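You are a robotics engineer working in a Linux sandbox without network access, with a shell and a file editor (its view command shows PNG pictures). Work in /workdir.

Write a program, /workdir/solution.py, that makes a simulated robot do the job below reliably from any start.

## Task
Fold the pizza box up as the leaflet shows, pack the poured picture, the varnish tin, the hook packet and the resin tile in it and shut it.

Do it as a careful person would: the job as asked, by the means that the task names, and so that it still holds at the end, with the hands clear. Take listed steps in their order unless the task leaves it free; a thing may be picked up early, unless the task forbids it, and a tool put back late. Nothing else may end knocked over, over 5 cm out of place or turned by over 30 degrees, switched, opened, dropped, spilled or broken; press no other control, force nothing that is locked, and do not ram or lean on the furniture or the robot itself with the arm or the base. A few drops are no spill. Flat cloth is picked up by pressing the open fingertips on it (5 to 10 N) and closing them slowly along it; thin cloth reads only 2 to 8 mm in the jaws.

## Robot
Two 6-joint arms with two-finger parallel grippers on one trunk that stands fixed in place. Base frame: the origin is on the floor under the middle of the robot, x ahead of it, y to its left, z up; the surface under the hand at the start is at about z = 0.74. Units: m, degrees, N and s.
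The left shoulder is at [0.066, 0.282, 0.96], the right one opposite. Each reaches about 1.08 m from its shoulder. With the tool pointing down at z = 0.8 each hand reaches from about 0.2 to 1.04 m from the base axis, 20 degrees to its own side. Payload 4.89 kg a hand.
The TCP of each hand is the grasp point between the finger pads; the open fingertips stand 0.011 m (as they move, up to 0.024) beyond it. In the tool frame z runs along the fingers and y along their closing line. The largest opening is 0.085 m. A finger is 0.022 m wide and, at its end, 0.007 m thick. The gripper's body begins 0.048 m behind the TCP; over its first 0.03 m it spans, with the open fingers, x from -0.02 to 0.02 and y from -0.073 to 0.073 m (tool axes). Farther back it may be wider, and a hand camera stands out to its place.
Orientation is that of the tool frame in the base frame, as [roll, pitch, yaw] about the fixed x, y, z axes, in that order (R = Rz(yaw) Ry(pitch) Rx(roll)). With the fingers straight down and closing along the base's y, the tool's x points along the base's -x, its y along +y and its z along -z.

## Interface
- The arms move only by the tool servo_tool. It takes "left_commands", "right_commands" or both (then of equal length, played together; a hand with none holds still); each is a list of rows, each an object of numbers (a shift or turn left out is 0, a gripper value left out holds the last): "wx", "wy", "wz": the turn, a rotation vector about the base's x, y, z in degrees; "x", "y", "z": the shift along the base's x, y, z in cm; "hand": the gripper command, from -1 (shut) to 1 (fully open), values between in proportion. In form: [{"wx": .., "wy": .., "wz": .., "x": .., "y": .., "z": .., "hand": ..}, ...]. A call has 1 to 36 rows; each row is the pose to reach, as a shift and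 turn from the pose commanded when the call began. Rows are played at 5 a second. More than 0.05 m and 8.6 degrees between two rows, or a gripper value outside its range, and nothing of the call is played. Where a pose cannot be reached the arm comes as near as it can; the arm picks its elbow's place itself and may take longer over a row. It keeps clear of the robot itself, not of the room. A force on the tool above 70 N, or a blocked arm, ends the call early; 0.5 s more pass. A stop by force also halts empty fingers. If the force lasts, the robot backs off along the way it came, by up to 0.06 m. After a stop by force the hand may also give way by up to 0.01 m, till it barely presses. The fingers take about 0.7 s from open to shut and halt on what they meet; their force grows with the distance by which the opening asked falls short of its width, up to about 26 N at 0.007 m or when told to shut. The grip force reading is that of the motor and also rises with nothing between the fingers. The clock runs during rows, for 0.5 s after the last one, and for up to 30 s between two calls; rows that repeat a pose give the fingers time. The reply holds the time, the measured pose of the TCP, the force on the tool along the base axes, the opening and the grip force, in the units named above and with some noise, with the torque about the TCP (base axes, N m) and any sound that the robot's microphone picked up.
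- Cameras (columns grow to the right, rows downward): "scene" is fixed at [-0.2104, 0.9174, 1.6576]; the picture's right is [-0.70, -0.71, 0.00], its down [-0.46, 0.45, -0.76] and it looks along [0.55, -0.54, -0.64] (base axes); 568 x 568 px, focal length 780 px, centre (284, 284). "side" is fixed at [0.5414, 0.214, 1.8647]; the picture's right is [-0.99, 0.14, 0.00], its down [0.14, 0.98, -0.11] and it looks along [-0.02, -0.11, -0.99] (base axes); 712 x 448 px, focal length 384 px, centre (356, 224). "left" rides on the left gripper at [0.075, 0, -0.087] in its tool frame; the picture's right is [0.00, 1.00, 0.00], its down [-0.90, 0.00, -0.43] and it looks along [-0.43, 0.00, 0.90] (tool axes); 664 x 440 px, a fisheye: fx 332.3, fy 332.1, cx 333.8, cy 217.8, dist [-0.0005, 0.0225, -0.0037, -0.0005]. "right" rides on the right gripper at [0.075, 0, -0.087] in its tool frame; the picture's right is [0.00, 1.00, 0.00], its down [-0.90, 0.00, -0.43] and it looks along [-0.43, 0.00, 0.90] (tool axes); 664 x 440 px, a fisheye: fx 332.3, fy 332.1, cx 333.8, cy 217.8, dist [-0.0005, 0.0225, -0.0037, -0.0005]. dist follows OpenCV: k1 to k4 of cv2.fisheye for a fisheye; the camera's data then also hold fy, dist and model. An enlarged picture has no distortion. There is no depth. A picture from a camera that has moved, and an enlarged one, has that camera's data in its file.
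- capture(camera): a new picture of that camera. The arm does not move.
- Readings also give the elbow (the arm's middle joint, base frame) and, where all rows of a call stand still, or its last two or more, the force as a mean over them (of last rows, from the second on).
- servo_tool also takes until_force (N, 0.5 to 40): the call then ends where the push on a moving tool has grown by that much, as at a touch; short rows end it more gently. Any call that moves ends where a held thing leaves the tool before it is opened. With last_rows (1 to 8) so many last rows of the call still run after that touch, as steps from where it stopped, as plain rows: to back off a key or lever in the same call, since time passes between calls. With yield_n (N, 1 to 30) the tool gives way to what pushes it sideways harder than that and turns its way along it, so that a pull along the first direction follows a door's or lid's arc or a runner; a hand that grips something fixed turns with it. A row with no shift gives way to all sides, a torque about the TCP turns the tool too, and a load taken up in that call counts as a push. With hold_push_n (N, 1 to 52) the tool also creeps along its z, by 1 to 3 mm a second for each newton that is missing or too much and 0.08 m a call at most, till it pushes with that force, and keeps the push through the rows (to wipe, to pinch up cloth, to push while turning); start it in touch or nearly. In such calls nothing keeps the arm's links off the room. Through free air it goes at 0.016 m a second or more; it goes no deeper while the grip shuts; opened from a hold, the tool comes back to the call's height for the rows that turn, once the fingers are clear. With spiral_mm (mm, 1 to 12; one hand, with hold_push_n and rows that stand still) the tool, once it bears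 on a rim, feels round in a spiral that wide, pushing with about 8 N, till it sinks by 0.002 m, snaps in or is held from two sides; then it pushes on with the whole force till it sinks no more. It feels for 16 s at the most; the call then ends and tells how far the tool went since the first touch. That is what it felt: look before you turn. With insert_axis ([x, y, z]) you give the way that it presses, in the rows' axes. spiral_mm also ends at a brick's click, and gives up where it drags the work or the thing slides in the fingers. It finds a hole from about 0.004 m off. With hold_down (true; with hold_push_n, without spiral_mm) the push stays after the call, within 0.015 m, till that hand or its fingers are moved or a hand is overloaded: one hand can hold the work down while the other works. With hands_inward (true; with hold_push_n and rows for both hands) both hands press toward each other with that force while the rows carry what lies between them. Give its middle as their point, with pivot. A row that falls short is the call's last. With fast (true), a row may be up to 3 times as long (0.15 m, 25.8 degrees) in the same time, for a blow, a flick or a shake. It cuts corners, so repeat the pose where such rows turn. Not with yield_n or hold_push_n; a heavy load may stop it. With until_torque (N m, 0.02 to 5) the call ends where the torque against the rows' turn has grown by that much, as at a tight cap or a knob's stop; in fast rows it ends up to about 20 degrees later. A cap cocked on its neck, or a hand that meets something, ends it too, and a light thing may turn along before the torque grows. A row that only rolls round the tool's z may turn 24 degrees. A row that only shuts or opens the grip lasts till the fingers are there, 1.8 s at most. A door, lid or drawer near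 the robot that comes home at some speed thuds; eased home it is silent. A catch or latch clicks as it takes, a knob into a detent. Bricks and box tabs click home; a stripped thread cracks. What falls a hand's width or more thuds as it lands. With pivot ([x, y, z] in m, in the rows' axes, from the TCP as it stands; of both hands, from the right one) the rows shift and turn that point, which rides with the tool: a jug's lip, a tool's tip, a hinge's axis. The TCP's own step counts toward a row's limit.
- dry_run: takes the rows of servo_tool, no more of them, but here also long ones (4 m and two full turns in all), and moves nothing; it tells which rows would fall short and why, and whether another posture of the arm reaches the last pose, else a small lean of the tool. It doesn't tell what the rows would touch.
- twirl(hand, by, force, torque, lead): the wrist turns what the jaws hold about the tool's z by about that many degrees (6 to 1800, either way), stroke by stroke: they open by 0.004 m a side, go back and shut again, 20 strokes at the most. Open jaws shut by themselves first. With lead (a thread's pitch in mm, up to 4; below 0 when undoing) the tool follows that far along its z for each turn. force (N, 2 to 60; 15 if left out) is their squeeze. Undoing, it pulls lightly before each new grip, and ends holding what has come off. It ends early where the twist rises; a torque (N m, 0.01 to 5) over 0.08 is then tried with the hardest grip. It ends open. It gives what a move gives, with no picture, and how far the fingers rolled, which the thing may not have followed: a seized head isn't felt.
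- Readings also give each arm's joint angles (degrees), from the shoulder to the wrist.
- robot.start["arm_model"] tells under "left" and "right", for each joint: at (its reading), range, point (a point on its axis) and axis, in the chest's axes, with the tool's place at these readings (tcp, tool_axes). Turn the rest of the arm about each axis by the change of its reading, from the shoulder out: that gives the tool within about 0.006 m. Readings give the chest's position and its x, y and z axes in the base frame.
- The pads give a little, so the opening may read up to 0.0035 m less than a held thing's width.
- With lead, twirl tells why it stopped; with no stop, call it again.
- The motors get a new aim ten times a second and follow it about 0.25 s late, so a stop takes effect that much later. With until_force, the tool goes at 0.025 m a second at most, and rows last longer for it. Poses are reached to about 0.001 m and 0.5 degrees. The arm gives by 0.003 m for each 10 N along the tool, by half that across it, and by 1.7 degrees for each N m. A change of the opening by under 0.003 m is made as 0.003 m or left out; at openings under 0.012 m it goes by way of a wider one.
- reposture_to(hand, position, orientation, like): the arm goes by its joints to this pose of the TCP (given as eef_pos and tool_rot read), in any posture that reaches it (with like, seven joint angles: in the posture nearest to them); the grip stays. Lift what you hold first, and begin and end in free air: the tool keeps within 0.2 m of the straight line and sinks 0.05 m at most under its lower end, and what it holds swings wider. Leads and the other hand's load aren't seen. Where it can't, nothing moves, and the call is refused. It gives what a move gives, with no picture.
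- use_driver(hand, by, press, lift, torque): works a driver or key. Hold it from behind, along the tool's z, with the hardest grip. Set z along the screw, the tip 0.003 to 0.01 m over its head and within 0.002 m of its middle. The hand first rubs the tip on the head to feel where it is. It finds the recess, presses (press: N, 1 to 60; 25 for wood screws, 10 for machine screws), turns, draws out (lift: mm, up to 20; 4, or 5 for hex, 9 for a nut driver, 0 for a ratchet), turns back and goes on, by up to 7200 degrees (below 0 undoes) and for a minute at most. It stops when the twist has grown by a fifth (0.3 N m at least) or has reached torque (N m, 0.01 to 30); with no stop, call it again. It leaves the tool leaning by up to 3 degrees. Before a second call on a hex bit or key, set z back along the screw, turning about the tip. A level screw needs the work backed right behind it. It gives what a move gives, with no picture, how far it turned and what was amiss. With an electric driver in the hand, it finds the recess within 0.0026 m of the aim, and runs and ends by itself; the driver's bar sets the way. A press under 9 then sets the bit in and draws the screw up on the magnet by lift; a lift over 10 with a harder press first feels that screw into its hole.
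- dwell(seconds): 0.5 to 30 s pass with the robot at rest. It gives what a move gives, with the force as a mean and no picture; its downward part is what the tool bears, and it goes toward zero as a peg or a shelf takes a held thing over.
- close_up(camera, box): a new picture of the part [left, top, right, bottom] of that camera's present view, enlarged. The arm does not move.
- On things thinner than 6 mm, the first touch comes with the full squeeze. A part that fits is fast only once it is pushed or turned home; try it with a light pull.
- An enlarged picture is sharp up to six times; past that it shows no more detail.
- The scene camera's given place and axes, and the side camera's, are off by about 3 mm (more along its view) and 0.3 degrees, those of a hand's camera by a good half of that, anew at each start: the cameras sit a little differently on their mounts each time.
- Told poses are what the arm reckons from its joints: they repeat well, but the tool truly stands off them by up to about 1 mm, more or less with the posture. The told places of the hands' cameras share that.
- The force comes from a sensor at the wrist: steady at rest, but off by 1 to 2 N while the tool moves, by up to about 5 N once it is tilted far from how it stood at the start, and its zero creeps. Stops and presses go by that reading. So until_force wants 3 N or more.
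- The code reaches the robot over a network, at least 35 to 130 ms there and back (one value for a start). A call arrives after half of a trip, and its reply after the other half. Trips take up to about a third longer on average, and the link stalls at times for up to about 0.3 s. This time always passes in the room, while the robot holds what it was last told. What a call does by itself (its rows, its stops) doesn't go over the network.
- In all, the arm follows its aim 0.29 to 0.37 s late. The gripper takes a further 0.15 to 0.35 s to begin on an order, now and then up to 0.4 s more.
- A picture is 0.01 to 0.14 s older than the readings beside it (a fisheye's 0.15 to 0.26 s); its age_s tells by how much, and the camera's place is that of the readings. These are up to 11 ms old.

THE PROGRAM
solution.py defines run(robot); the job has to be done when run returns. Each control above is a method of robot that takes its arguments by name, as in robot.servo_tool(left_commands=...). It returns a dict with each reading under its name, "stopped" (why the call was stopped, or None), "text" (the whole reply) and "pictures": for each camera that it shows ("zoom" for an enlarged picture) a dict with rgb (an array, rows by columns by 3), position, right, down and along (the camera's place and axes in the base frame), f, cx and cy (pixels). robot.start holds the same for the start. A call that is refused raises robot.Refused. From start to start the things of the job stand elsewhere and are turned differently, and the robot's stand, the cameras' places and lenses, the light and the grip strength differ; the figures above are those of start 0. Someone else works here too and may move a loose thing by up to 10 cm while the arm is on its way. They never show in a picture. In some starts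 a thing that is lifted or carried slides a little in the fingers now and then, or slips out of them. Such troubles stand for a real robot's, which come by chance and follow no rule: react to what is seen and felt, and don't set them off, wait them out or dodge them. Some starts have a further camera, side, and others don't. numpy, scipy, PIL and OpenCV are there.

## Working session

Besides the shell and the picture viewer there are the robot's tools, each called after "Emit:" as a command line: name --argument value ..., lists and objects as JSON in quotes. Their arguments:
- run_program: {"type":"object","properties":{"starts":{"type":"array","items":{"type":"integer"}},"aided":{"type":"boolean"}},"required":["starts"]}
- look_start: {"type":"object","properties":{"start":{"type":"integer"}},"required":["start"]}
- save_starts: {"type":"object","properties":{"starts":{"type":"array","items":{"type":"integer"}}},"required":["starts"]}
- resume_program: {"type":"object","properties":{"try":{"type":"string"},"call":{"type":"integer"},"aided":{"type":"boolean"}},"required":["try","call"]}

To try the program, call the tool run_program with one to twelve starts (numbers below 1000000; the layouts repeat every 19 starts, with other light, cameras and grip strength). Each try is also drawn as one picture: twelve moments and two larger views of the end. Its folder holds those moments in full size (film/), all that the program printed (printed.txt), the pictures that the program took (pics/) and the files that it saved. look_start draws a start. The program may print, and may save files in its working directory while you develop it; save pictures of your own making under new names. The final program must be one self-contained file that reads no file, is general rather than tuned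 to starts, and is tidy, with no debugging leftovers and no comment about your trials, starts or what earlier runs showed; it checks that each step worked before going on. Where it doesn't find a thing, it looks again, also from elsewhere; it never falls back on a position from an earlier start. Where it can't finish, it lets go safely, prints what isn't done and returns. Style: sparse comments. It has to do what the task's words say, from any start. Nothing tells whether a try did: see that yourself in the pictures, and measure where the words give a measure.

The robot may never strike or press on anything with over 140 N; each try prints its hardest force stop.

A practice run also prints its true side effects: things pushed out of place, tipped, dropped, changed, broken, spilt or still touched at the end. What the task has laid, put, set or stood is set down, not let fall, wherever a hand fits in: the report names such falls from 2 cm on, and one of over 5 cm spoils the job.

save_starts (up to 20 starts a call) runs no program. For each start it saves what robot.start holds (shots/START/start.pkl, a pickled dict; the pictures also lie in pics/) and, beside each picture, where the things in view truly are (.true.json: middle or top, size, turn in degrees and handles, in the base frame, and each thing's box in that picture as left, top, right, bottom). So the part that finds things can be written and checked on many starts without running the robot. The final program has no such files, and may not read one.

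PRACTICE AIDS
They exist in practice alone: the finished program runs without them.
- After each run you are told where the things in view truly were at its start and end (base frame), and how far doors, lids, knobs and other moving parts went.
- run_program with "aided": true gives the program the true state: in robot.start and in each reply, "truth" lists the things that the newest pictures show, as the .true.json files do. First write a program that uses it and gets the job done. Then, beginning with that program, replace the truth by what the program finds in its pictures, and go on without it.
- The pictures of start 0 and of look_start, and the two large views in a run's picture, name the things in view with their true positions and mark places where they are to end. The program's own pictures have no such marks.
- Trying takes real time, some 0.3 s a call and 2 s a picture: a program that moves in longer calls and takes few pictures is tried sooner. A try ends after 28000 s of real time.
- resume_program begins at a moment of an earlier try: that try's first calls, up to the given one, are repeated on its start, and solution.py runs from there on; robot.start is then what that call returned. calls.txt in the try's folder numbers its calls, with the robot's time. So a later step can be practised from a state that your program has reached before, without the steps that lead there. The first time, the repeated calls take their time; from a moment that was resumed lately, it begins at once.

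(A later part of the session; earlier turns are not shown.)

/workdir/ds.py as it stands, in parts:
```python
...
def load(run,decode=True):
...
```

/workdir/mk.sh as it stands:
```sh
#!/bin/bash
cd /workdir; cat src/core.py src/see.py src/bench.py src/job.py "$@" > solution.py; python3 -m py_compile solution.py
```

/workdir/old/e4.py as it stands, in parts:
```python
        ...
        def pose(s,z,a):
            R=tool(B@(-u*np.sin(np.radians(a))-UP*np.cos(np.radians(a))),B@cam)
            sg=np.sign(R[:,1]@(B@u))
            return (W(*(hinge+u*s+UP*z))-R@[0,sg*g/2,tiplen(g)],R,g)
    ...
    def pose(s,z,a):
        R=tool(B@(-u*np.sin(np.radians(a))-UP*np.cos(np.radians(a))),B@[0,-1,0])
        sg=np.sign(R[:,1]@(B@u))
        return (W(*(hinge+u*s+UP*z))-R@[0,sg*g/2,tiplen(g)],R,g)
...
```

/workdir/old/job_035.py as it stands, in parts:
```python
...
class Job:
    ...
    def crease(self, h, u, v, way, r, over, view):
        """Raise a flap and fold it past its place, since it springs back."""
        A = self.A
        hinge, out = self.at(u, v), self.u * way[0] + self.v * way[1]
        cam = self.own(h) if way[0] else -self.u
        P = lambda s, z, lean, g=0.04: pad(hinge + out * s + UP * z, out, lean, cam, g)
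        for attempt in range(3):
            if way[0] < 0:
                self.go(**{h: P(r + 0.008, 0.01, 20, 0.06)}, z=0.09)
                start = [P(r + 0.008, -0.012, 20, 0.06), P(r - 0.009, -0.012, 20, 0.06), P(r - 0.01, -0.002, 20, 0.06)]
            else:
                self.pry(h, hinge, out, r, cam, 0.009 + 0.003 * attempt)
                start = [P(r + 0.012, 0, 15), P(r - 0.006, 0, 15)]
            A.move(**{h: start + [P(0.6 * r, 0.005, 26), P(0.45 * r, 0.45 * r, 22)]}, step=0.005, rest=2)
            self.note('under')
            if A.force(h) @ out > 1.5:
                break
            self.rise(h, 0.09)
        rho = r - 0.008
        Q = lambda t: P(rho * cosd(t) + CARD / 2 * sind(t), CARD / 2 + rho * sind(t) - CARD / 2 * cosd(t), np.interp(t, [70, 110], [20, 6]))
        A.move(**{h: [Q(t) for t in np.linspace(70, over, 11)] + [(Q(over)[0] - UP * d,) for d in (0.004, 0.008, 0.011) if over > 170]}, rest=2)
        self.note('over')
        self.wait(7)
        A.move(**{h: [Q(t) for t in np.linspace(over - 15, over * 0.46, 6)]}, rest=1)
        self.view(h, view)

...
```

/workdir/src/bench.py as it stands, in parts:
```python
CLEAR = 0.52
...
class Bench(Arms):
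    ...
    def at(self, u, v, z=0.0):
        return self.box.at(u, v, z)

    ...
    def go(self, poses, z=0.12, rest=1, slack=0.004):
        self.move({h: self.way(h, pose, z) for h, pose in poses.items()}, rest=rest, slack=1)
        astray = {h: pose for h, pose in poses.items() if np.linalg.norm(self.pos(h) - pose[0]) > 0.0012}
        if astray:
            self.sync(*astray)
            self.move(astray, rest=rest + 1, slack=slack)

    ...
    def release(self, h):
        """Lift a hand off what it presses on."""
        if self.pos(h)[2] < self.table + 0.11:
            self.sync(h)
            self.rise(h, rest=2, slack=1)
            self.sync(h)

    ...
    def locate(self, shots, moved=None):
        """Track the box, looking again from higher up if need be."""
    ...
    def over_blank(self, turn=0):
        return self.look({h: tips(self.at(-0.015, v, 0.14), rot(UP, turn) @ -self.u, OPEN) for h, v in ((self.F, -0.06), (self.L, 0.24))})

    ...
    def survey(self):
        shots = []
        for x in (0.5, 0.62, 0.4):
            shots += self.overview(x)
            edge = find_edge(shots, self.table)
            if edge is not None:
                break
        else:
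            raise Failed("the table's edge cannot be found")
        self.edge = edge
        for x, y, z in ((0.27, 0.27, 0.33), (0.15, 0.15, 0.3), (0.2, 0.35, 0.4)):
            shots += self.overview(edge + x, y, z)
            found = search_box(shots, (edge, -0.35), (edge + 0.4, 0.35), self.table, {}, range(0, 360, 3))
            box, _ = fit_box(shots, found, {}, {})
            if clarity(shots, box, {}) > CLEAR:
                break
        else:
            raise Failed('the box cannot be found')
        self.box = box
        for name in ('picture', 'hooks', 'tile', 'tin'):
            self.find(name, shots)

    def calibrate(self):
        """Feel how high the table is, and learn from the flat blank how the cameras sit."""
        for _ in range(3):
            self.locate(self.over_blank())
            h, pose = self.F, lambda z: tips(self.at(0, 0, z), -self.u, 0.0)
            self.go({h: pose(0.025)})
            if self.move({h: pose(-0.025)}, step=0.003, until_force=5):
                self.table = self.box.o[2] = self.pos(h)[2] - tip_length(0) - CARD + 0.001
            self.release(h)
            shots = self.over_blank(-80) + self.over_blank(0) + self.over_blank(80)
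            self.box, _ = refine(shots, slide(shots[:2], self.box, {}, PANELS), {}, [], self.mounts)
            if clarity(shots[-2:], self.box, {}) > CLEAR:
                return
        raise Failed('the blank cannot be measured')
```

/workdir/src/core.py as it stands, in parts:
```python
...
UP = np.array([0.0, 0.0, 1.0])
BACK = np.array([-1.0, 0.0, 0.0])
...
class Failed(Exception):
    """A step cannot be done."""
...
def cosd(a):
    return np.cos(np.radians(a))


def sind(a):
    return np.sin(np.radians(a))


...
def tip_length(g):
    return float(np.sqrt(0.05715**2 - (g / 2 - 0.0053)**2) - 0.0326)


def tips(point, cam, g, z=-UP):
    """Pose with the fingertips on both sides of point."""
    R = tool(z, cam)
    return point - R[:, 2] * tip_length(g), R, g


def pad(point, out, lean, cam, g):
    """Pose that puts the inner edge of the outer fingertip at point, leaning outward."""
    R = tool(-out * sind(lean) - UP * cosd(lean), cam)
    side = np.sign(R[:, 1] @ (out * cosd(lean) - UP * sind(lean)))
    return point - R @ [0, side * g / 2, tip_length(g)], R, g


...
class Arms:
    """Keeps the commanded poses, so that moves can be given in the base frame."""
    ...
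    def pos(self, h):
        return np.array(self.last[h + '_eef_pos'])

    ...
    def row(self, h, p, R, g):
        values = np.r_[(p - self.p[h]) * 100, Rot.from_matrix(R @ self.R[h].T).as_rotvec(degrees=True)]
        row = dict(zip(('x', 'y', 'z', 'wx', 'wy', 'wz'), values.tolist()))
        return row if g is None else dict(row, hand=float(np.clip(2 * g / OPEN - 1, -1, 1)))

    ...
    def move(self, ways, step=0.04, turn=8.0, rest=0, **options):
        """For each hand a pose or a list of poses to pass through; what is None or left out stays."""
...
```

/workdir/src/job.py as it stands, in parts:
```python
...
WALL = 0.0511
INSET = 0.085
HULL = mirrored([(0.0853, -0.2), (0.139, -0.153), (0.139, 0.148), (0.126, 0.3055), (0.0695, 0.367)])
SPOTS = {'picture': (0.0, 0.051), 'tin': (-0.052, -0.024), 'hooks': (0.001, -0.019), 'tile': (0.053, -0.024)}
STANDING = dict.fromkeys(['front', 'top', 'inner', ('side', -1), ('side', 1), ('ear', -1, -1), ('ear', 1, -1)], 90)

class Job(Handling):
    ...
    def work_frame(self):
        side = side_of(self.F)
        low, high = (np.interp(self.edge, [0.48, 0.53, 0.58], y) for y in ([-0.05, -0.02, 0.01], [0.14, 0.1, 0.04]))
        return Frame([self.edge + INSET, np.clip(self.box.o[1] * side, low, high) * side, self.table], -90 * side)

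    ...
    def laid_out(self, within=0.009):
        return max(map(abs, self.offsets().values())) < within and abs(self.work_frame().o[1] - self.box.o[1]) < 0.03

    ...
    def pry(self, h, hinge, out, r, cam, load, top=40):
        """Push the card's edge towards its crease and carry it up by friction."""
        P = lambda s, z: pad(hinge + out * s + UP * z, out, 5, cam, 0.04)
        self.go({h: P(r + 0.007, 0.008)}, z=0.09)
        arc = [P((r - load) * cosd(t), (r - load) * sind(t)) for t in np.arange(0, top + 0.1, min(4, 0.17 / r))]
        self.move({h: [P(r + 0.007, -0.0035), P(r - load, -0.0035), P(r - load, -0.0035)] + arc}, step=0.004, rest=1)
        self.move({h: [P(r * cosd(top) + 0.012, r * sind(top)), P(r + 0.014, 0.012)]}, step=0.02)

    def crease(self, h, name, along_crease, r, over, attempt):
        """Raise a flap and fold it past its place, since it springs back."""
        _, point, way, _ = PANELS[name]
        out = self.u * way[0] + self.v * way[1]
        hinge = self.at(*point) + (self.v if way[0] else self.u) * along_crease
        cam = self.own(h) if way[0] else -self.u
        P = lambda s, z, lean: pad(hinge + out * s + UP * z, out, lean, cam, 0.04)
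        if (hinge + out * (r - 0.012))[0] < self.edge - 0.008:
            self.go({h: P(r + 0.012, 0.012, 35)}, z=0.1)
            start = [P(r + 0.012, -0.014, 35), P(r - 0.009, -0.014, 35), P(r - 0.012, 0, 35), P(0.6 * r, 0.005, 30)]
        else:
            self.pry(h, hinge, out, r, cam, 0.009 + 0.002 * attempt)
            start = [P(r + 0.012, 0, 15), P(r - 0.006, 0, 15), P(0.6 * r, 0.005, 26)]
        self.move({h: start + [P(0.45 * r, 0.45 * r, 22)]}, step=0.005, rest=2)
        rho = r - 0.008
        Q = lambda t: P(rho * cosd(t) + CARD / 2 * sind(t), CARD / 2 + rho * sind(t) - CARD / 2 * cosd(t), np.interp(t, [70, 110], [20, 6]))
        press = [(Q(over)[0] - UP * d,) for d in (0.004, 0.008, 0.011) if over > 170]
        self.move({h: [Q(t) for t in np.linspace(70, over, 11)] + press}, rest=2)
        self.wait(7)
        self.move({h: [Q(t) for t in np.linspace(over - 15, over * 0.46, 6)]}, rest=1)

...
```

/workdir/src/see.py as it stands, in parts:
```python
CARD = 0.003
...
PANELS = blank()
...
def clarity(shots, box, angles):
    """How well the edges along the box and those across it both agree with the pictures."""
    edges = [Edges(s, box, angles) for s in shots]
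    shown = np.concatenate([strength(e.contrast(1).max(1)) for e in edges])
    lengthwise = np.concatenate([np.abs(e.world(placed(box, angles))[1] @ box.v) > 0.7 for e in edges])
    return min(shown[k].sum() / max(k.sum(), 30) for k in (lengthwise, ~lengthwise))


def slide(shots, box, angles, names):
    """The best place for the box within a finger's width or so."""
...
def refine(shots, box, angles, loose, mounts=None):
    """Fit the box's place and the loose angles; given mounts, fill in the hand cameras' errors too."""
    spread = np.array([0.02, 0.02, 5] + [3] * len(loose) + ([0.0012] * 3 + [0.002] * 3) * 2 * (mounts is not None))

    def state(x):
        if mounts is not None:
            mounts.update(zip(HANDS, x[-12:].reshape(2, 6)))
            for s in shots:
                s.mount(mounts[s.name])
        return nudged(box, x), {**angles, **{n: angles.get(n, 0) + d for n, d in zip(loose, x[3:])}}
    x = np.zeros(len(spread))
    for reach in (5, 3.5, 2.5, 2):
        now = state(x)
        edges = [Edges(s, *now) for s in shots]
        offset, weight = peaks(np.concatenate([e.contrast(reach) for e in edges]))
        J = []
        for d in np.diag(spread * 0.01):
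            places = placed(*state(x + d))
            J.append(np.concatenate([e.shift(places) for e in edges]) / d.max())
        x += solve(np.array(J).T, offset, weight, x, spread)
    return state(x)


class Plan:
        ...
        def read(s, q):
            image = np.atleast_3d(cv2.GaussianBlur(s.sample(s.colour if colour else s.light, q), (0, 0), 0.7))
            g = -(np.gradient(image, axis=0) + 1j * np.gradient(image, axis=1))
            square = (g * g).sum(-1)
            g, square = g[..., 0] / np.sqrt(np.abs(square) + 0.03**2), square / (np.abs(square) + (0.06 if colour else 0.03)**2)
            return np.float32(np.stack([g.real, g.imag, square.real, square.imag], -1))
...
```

```bash
cd /workdir && grep -m2 "would" runs/036_start19/log.txt; grep -i "would" runs/036_start19/calls.txt | head -2 | cut -c1-400; W=170 ./L 42 calibrate | grep -v "go<\|pick<\|carry<\|set_down<"; cat t_reach.py | head -40; python3 - <<'E'
import pickle,numpy as np
d=pickle.load(open('/workdir/shots/0/start.pkl','rb'))
print(d['arm_model']['left'])
E
```

```text
106 go<crease F[-131 -54 105]f[-1 1 1]w40 L[-0 65 24]f[-6 3 50]w43 box[-0.0 -1.1]y-0 !!["left hand out of reach, approached as far as the arm can: row 8 (row 8: the arm would meet the robot's body; s"]
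107 go<crease F[-131 -53 103]f[-1 1 1]w40 L[-0 65 24]f[-6 3 50]w43 box[-0.0 -1.1]y-0 !!["left hand out of reach, approached as far as the arm can: row 1 (row 1: the arm would meet the robot's body; s"]
#### /workdir/runs/036_start42
== calibrate
    track ok c0.53 moved[-1 0]y0.3 box[-0.2 -2.1]y-1 
26 calibrate F[-1 -0 27]f[0 -0 1]w0 box[-0.2 -2.1]y-1 
28 rise<release F[-0 0 120]f[-0 -0 -0]w0 box[-0.2 -2.1]y-1 
    calibrate edge 0.429 table 0.7404 [-0.9 -0.3 0.1 -0.1 -4.6 0.9] [0.1 0.0 7.5 0.2 0.2 -1.6] box[0.4 0.9]y-1
== lay_out
    see_item ok tin [97 418 0] y-108 err[-1 -1] tilt0
    see_item ok tin [97 418 0] y-108 err[0 -1] tilt0
58 grip<pick L[97 418 24]f[-0 0 0]w45 box[0.4 0.9]y-1 
68 grip<set_down L[106 457 25]f[-0 0 0]w54 box[0.4 0.9]y-1 
70 rise<set_down L[105 457 70]f[-0 0 -0]w54 box[0.4 0.9]y-1 
    see_item ok tin [104 455 0] y-108 err[-0 -1] tilt0
    track ok c0.94 moved[-0 -0]y0.0 box[0.5 1.0]y-1 
83 draw<shift F[105 -166 23]f[-1 -0 3]w0 L[95 340 24]f[-1 1 4]w0 box[0.5 1.0]y-1 
88 draw<shift F[-101 -142 24]f[2 -1 3]w0 L[43 343 24]f[2 -0 3]w0 box[-147.5 40.4]y-18 
89 draw<shift F[-97 -143 33]f[-0 -0 -1]w0 L[46 342 34]f[-1 0 -0]w0 box[-148.4 40.7]y-18 
    track ok c0.93 moved[-1 -6]y-0.1 box[-0.6 0.4]y0 
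== fold_sides
103 hold<take_hold L[-0 65 25]f[-2 1 7]w40 box[-0.6 0.4]y0 
105 hold<take_hold L[1 65 24]f[-6 7 50]w42 box[0.4 0.4]y0 
107 hold<take_hold L[0 65 24]f[-5 2 50]w43 box[0.4 0.4]y0 
    track ok c0.97 moved[0 -0]y-0.1 box[-0.0 0.9]y0 
116 crease<fold F[-105 -51 50]f[-5 -4 -2]w41 L[0 65 24]f[-4 0 49]w43 s-=48 box[2.0 0.9]y0 
120 crease<fold F[-42 -50 32]f[-23 -5 29]w44 L[0 65 24]f[-4 2 48]w43 e--=-79 s-=162 e-+=-79 box[2.0 0.9]y0 
127 wait<crease F[-42 -50 30]f[-25 -5 26]w45 L[1 65 24]f[-3 2 48]w43 box[3.0 0.9]y0 
130 crease<fold F[-87 -50 68]f[0 -1 -1]w40 L[1 65 24]f[-4 2 49]w43 s-=96 e--=-45 e-+=-45 box[3.0 0.9]y0 
    track ok c0.93 moved[3 0]y0.7 box[-0.4 0.8]y-1 s-=96/96 e--=-45/-45 e-+=-43/-45
142 pry<crease F[109 -51 50]f[12 -4 1]w42 L[-2 65 24]f[-4 3 50]w43 s+=34 box[-2.4 0.8]y-1 
143 pry<crease F[136 -49 36]f[-1 -0 0]w40 L[-2 65 24]f[-4 2 50]w43 s+=12 box[-2.4 0.8]y-1 
147 crease<fold F[107 -50 52]f[8 1 1]w41 L[-2 65 24]f[-4 2 50]w43 s+=46 box[-3.4 0.8]y-2 
151 crease<fold F[43 -49 31]f[16 -1 20]w44 L[-3 65 24]f[-4 2 50]w43 s+=161 e+-=-78 e++=-78 box[-3.4 0.8]y-2 
158 wait<crease F[43 -49 31]f[16 -1 19]w44 L[-3 65 24]f[-5 1 50]w43 box[-3.4 0.8]y-2 
160 crease<fold F[87 -50 68]f[-0 0 -1]w40 L[-3 65 24]f[-4 1 50]w43 s+=95 e+-=-45 e++=-45 box[-3.4 0.8]y-2 
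    track ok c0.90 moved[-3 -0]y-1.3 box[-0.6 1.2]y-0 s+=96/95 e+-=-45/-45 e++=-44/-45
== fold_ears
165 rise<release L[-4 67 97]f[0 0 -1]w40 box[-1.6 2.2]y-0 !!['stopped in row 4 (left hand): the held thing left the tool; the commanded pose is now the measured one']
166 rise<release L[-1 65 120]f[-0 1 -1]w40 box[-1.6 2.2]y-0 
167 rise<release L[-1 65 120]f[-0 0 -1]w40 box[-1.6 2.2]y-0 
from t_lib import *
def slack(h,pose):
    p,R=pose[:2]; z=R[:,2]; w=p-z*0.2423; s=1 if h=='left' else -1
    d=w-[0.06,0.42*s,0.96]; r=np.hypot(*d[:2]); a=heading(d)+s*np.degrees(np.arcsin(0.1266/r))
    e,n=level(a),level(a+90); l=unit(np.cross(n,z)); l*=np.sign(l@e)
    q=d-l*0.1; return 0.825-np.hypot(q@e,q[2])
for edge in (.48,.53,.58):
  for y0 in (-0.05,0,0.03,0.06,0.09,0.12,0.14):
    b=Frame([edge+0.085,y0,0.74],-90); u,v=b.u,b.v
    t=88;lean=45; lid=tips(b.at(0,0.0965+0.2312*cosd(t),0.2312*sind(t))+(v*cosd(t+60)+UP*sind(t+60))*0.02,-u,0,v*sind(lean)-UP*cosd(lean))
    o={'Fside':slack('left',pad(b.at(0.0915+0.028,-0.05,0.005),u,26,-v,0.04)),'Fside0':slack('left',pad(b.at(0.0915+0.06,-0.05,0.0),u,15,-v,0.04)),
       'Fhold':slack('left',tips(b.at(0.04,0.175,0.11),-v,0.04)),'Fhold25':slack('left',tips(b.at(0,0.25,0.11),-v,0.04)),'Lhold':slack('right',tips(b.at(0,-0.16,0.11),v,0.04)),
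       'Lwing':slack('right',pad(b.at(0.087+0.024,0.285,0.005),u,26,v,0.04)),'lid':slack('right',lid),'Ltile':slack('right',tips(b.at(0.053,-0.024,0.11),v,0.04)),'Lvia':slack('right',tips(b.at(0.18,0,0.07),v,0.04))}
    print(edge,y0,' '.join(f'{k}={x*1000:.0f}' for k,x in o.items() if x<0.06))
{'at': [-2.65, 0.44, 0.0, 112.21, 112.67, 90.12, -2.67], 'range': [[-170.0, 170.0], [-95.0, 112.0], [0.0, 0.0], [2.0, 164.0], [-66.0, 273.0], [-170.0, 170.0], [-175.0, 175.0]], 'point': [[0.06, 0.42, 0.0], [0.0664, 0.2821, 0.0], [0.0664, 0.2821, 0.0], [0.0636, 0.4132, 0.425], [0.425, 0.4299, 0.274], [0.4309, 0.3031, 0.274], [0.5308, 0.3079, 0.174]], 'axis': [[0.0, 0.0, -1.0], [-0.0463, 0.9989, 0.0], [0.0, 0.0, 0.0], [-0.0463, 0.9989, 0.0], [0.0463, -0.9989, 0.0], [0.9989, 0.0463, 0.0003], [-0.0002, -0.0021, 1.0]], 'slides': [False, False, False, False, False, False, False], 'tcp': [0.5308, 0.3082, 0.032], 'tool_axes': [[-1.0, 0.0002, -0.0002], [0.0002, 1.0, 0.0021], [0.0002, 0.0021, -1.0]]}
```

```bash
cd /workdir && cat > /tmp/e.py <<'E'


def run(robot):
    A = Arms(robot)
    first = True
    for edge in (0.37, 0.38, 0.43):
        for h, ys, r, cam in (('left', (0.0, 0.1, 0.19), 0.0475, [0, 1, 0]), ('right', (-0.145, -0.25, -0.33), 0.035, [0, -1, 0])):
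            out = []
            for y in ys:
                best = None
                for lean in (20, 23, 26, 29, 32, 35):
                    g = 0.023 / sind(lean)
                    P = lambda s, z: pad(np.array([edge - 0.0065 - s, y, 0.74 + z]), BACK, lean, np.array(cam, float), g)
                    rep = robot.dry_run(**{h + '_commands': [A.row(h, *q) for q in (P(r + 0.012, 0.08), P(r + 0.012, -0.014), P(0.6 * r, 0.005))]})
                    bad = 'short' in rep['text'].replace('none falls short', '').replace('no row', '')
                    if first or (bad and y == 0 and edge == 0.38):
                        print(rep['text'][:300])
                        first = False
                    if 'meet' in rep['text']:
                        break
                    best = lean
                out.append((y, best))
            print(edge, h, out)
E
./mk.sh /tmp/e.py
```

```text
(no output)
```

Emit:
run_program --starts '[19]' --aided true

```text
start 19: the program ran to its end; ended at 8 s after 76 calls; force stops 0; side effects: none; picture: runs/037_start19/film.png
truly, at the start (base frame, m): pizza box middle [0.536, 0.169, 0.741], turned 173.0 degrees; poured picture middle [0.559, 0.478, 0.748], turned -149.0 degrees; pizza box inside top [0.536, 0.168, 0.743], turned 173.0 degrees; varnish tin middle [0.674, 0.45, 0.749], turned -86.0 degrees; hook packet middle [0.693, -0.201, 0.749], turned 59.0 degrees; resin tile middle [0.459, -0.274, 0.748], turned -9.0 degrees; pizza box lid flap middle [0.493, -0.175, 0.741], turned to 0.0 degrees (shut 90.0, open 0.0); pizza box lid middle [0.507, -0.065, 0.741], turned to 0.0 degrees (shut 90.0, open 0.0); pizza box left lid wing middle [0.612, -0.081, 0.741], turned to 0.0 degrees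 (shut 90.0, open 0.0); pizza box right lid wing middle [0.402, -0.055, 0.741], turned to 0.0 degrees (shut 90.0, open 0.0); pizza box inner wall middle [0.558, 0.343, 0.741], turned to 0.0 degrees (shut 90.0, open 0.0); pizza box wall top middle [0.554, 0.316, 0.741], turned to -0.0 degrees (shut 90.0, open 0.0); pizza box back wall middle [0.521, 0.049, 0.741], turned to -0.0 degrees (shut 90.0, open 0.0); pizza box left back ear middle [0.636, 0.036, 0.741], turned to 0.0 degrees (shut 90.0, open 0.0); pizza box front wall middle [0.551, 0.289, 0.741], turned to -0.0 degrees (shut 90.0, open 0.0); pizza box left front ear middle [0.666, 0.277, 0.741], turned to -0.0 degrees (shut 90.0, open 0.0)
truly, at the end (base frame, m): pizza box middle [0.536, 0.169, 0.741], turned 173.0 degrees; poured picture middle [0.559, 0.478, 0.748], turned -149.0 degrees; pizza box inside top [0.536, 0.168, 0.743], turned 173.0 degrees; varnish tin middle [0.674, 0.45, 0.749], turned -86.0 degrees; hook packet middle [0.693, -0.201, 0.749], turned 59.0 degrees; resin tile middle [0.459, -0.274, 0.748], turned -9.0 degrees; pizza box lid flap middle [0.493, -0.175, 0.741], turned to 0.0 degrees (shut 90.0, open 0.0); pizza box lid middle [0.507, -0.065, 0.741], turned to 0.0 degrees (shut 90.0, open 0.0); pizza box left lid wing middle [0.612, -0.081, 0.741], turned to 0.0 degrees (shut 90.0, open 0.0); pizza box right lid wing middle [0.402, -0.055, 0.741], turned to 0.0 degrees (shut 90.0, open 0.0); pizza box inner wall middle [0.558, 0.343, 0.741], turned to 0.0 degrees (shut 90.0, open 0.0); pizza box wall top middle [0.554, 0.316, 0.741], turned to -0.0 degrees (shut 90.0, open 0.0); pizza box back wall middle [0.521, 0.049, 0.741], turned to -0.0 degrees (shut 90.0, open 0.0);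 pizza box left back ear middle [0.636, 0.036, 0.741], turned to 0.0 degrees (shut 90.0, open 0.0); pizza box front wall middle [0.551, 0.289, 0.741], turned to -0.0 degrees (shut 90.0, open 0.0); pizza box left front ear middle [0.666, 0.277, 0.741], turned to -0.0 degrees (shut 90.0, open 0.0)
truly, parts that move: pizza box lid flap turns from 90 (shut) to 0 (open) degrees: 0 at the start, 0 to 0 on the way, 0 at the end; pizza box lid turns from 90 (shut) to 0 (open) degrees: 0 at the start, 0 to 0 on the way, 0 at the end; pizza box left lid wing turns from 90 (shut) to 0 (open) degrees: 0 at the start, 0 to 0 on the way, 0 at the end; pizza box right lid wing turns from 90 (shut) to 0 (open) degrees: 0 at the start, 0 to 0 on the way, 0 at the end; pizza box inner wall turns from 90 (shut) to 0 (open) degrees: 0 at the start, 0 to 0 on the way, 0 at the end; pizza box wall top turns from 90 (shut) to 0 (open) degrees: -0 at the start, -0 to -0 on the way, -0 at the end; pizza box back wall turns from 90 (shut) to 0 (open) degrees: -0 at the start, -0 to -0 on the way, -0 at the end; pizza box left back ear turns from 90 (shut) to 0 (open) degrees: 0 at the start, 0 to 0 on the way, 0 at the end
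every row is in reach
0.37 left [(0.0, 35), (0.1, 35), (0.19, 23)]
0.37 right [(-0.145, 35), (-0.25, None), (-0.33, None)]
0.38 left [(0.0, 35), (0.1, 35), (0.19, 26)]
0.38 right [(-0.145, 35), (-0.25, None), (-0.33, None)]
0.43 left [(0.0, 35), (0.1, 35), (0.19, 35)]
0.43 right [(-0.145, 35), (-0.25, 26), (-0.33, None)]
```

```bash
cd /workdir && cat > /tmp/e.py <<'E'


def run(robot):
    A = Arms(robot)
    why = set()
    for x in (0.31, 0.33, 0.36, 0.38):
        for h, s in (('right', -1),):
            out = []
            for y in (0.0, 0.1, 0.15, 0.2, 0.25, 0.3, 0.35, 0.45):
                best = None
                for lean in (0, 10, 15, 20, 25, 30, 35):
                    P = lambda z: tips(np.array([x, y * s, 0.74 + z]), np.array([0, s, 0.0]), 0.04, np.array([sind(lean), 0, -cosd(lean)]))
                    rep = robot.dry_run(**{h + '_commands': [A.row(h, *q) for q in (P(0.08), P(0))]})
                    if 'every row' not in rep['text']:
                        why.add(re.sub(r'[\d.]+', '', rep['text'][:150]))
                        break
                    best = lean
                out.append(f'{y}:{best}')
            print(x, h, *out)
    print(list(why)[:4])
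E
./mk.sh /tmp/e.py
```

```text
(no output)
```

Emit:
resume_program --try "037_start19" --call 1 --aided true

```text
start 19: the program ran to its end; ended at 16 s after 144 calls; force stops 0; side effects: none; picture: runs/038_start19/film.png
truly, at the start (base frame, m): pizza box middle [0.536, 0.169, 0.741], turned 173.0 degrees; poured picture middle [0.559, 0.478, 0.748], turned -149.0 degrees; pizza box inside top [0.536, 0.168, 0.743], turned 173.0 degrees; varnish tin middle [0.674, 0.45, 0.749], turned -86.0 degrees; hook packet middle [0.693, -0.201, 0.749], turned 59.0 degrees; resin tile middle [0.459, -0.274, 0.748], turned -9.0 degrees; pizza box lid flap middle [0.493, -0.175, 0.741], turned to 0.0 degrees (shut 90.0, open 0.0); pizza box lid middle [0.507, -0.065, 0.741], turned to 0.0 degrees (shut 90.0, open 0.0); pizza box left lid wing middle [0.612, -0.081, 0.741], turned to 0.0 degrees (shut 90.0, open 0.0); pizza box right lid wing middle [0.402, -0.055, 0.741], turned to 0.0 degrees (shut 90.0, open 0.0); pizza box inner wall middle [0.558, 0.343, 0.741], turned to 0.0 degrees (shut 90.0, open 0.0); pizza box wall top middle [0.554, 0.316, 0.741], turned to -0.0 degrees (shut 90.0, open 0.0); pizza box back wall middle [0.521, 0.049, 0.741], turned to -0.0 degrees (shut 90.0, open 0.0); pizza box left back ear middle [0.636, 0.036, 0.741], turned to 0.0 degrees (shut 90.0, open 0.0); pizza box front wall middle [0.551, 0.289, 0.741], turned to -0.0 degrees (shut 90.0, open 0.0); pizza box left front ear middle [0.666, 0.277, 0.741], turned to -0.0 degrees (shut 90.0, open 0.0)
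truly, at the end (base frame, m): pizza box middle [0.536, 0.169, 0.741], turned 173.0 degrees; poured picture middle [0.559, 0.478, 0.748], turned -149.0 degrees; pizza box inside top [0.536, 0.168, 0.743], turned 173.0 degrees; varnish tin middle [0.674, 0.45, 0.749], turned -86.0 degrees; hook packet middle [0.693, -0.201, 0.749], turned 59.0 degrees; resin tile middle [0.459, -0.274, 0.748], turned -9.0 degrees; pizza box lid flap middle [0.493, -0.175, 0.741], turned to 0.0 degrees (shut 90.0, open 0.0); pizza box lid middle [0.507, -0.065, 0.741], turned to 0.0 degrees (shut 90.0, open 0.0); pizza box left lid wing middle [0.612, -0.081, 0.741], turned to 0.0 degrees (shut 90.0, open 0.0); pizza box right lid wing middle [0.402, -0.055, 0.741], turned to 0.0 degrees (shut 90.0, open 0.0); pizza box inner wall middle [0.558, 0.343, 0.741], turned to 0.0 degrees (shut 90.0, open 0.0); pizza box wall top middle [0.554, 0.316, 0.741], turned to -0.0 degrees (shut 90.0, open 0.0); pizza box back wall middle [0.521, 0.049, 0.741], turned to -0.0 degrees (shut 90.0, open 0.0); pizza box left back ear middle [0.636, 0.036, 0.741], turned to 0.0 degrees (shut 90.0, open 0.0); pizza box front wall middle [0.551, 0.289, 0.741], turned to -0.0 degrees (shut 90.0, open 0.0); pizza box left front ear middle [0.666, 0.277, 0.741], turned to -0.0 degrees (shut 90.0, open 0.0)
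truly, parts that move: pizza box lid flap turns from 90 (shut) to 0 (open) degrees: 0 at the start, 0 to 0 on the way, 0 at the end; pizza box lid turns from 90 (shut) to 0 (open) degrees: 0 at the start, 0 to 0 on the way, 0 at the end; pizza box left lid wing turns from 90 (shut) to 0 (open) degrees: 0 at the start, 0 to 0 on the way, 0 at the end; pizza box right lid wing turns from 90 (shut) to 0 (open) degrees: 0 at the start, 0 to 0 on the way, 0 at the end; pizza box inner wall turns from 90 (shut) to 0 (open) degrees: 0 at the start, 0 to 0 on the way, 0 at the end; pizza box wall top turns from 90 (shut) to 0 (open) degrees: -0 at the start, -0 to -0 on the way, -0 at the end; pizza box back wall turns from 90 (shut) to 0 (open) degrees: -0 at the start, -0 to -0 on the way, -0 at the end; pizza box left back ear turns from 90 (shut) to 0 (open) degrees: 0 at the start, 0 to 0 on the way, 0 at the end
0.31 right 0.0:35 0.1:35 0.15:35 0.2:15 0.25:0 0.3:0 0.35:None 0.45:None
0.33 right 0.0:35 0.1:35 0.15:35 0.2:20 0.25:10 0.3:0 0.35:0 0.45:None
0.36 right 0.0:35 0.1:35 0.15:35 0.2:30 0.25:15 0.3:0 0.35:0 0.45:0
0.38 right 0.0:35 0.1:35 0.15:35 0.2:35 0.25:20 0.3:10 0.35:10 0.45:0
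["right hand would fall short: row  (row : the arm would meet the robot's body; short by  m and  degrees; no clear posture reaches the last pos", "right hand would fall short: row  (row : the arm would meet the robot's body; short by  m and  degrees; no clear posture reaches the last po", "right hand would fall short: row ,  (row : the arm would meet the robot's body; short by  m and  degrees; another posture of the arm reache", "right hand would fall short: row ,  (row : the arm would meet the robot's body; short by  m and  degrees; another posture of the arm reaches"]
```

```bash
cd /workdir && python3 - <<'E'
s=open('src/job.py').read()
a=s.index("        P = lambda s, z, lean: pad(hinge + out * s + UP * z, out, lean, cam, 0.04)\n        if (hinge"); b=s.index("        rho = r - 0.008")
s=s[:a]+'''        P = lambda s, z, lean, g=0.04: pad(hinge + out * s + UP * z, out, lean, cam, g)
        if (hinge + out * (r - 0.01))[0] < self.edge - 0.008:
            self.go({h: P(r + 0.006, 0.012, 20, 0.06)}, z=0.1, slack=0.008)
            grip = r - 0.004 - 0.001 * attempt
            start = [P(r + 0.006, -0.011, 20, 0.06)] + [P(grip * cosd(t) - 0.004, grip * sind(t) - 0.011, 20, 0.06) for t in range(0, 41, 5)]
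        else:
            self.pry(h, hinge, out, r, cam, 0.009 + 0.002 * attempt)
            start = [P(r + 0.012, 0, 15), P(r - 0.006, 0, 15), P(0.6 * r, 0.005, 26)]
        self.move({h: start + [P(0.45 * r, 0.45 * r, 22)]}, step=0.005, rest=1)
'''+s[b:]
s=s.replace('''        low, high = (np.interp(self.edge, [0.48, 0.53, 0.58], y) for y in ([-0.05, -0.02, 0.01], [0.14, 0.1, 0.04]))
''','''        low, high = (np.interp(self.edge, REACH[0], y) for y in REACH[1:])
''').replace('''INSET = 0.085
''','''INSET = 0.085
# For a table edge this far ahead, the least and the most y of the base at which both arms reach all creases
REACH = ((0.38, 0.43, 0.48, 0.53, 0.58), (0.11, 0.065, -0.015, -0.015, 0.015), (0.12, 0.135, 0.135, 0.095, 0.035))
''').replace("self.box.o[1]) < 0.03","self.box.o[1]) < within + 0.003")
open('src/job.py','w').write(s)
s=open('src/bench.py').read()
a=s.index("        for _ in range(3):\n            self.locate(self.over_blank())")
s=s[:a]+'''        h, pose = self.F, lambda z: tips(self.at(0, 0, z), -self.u, 0.0)
        for _ in range(3):
            self.go({h: pose(0.025)})
            if self.move({h: pose(-0.025)}, step=0.003, until_force=5):
                self.table = self.box.o[2] = self.pos(h)[2] - tip_length(0) - CARD + 0.0005
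            self.release(h)
            shots = self.over_blank(-80) + self.over_blank(0) + self.over_blank(80)
            self.box, _ = refine(shots, slide(shots, self.box, {}, PANELS), {}, [], self.mounts)
            if min(clarity(shots[:2], self.box, {}), clarity(shots[-2:], self.box, {})) > CLEAR:
                return
            self.survey()
        raise Failed('the blank cannot be measured')
'''
s=s.replace("            if clarity(shots, box, {}) > CLEAR:\n                break","            if clarity(shots, box, {}) > 0.42:\n                break")
s=s.replace('''        self.box = box
        for name in ('picture',''','''        self.box, self.items = box, {}
        for name in ('picture',''')
open('src/bench.py','w').write(s)
s=open('src/see.py').read()
s=s.replace("([0.0012] * 3 + [0.002] * 3)","([0.0012, 0.0012, 0.003] + [0.0025] * 3)").replace("    for reach in (5, 3.5, 2.5, 2):\n        now","    for reach in (8, 5) * (mounts is not None) + (5, 3.5, 2.5, 2):\n        now")
open('src/see.py','w').write(s)
E
./mk.sh src/log.py
```

```text
(no output)
```

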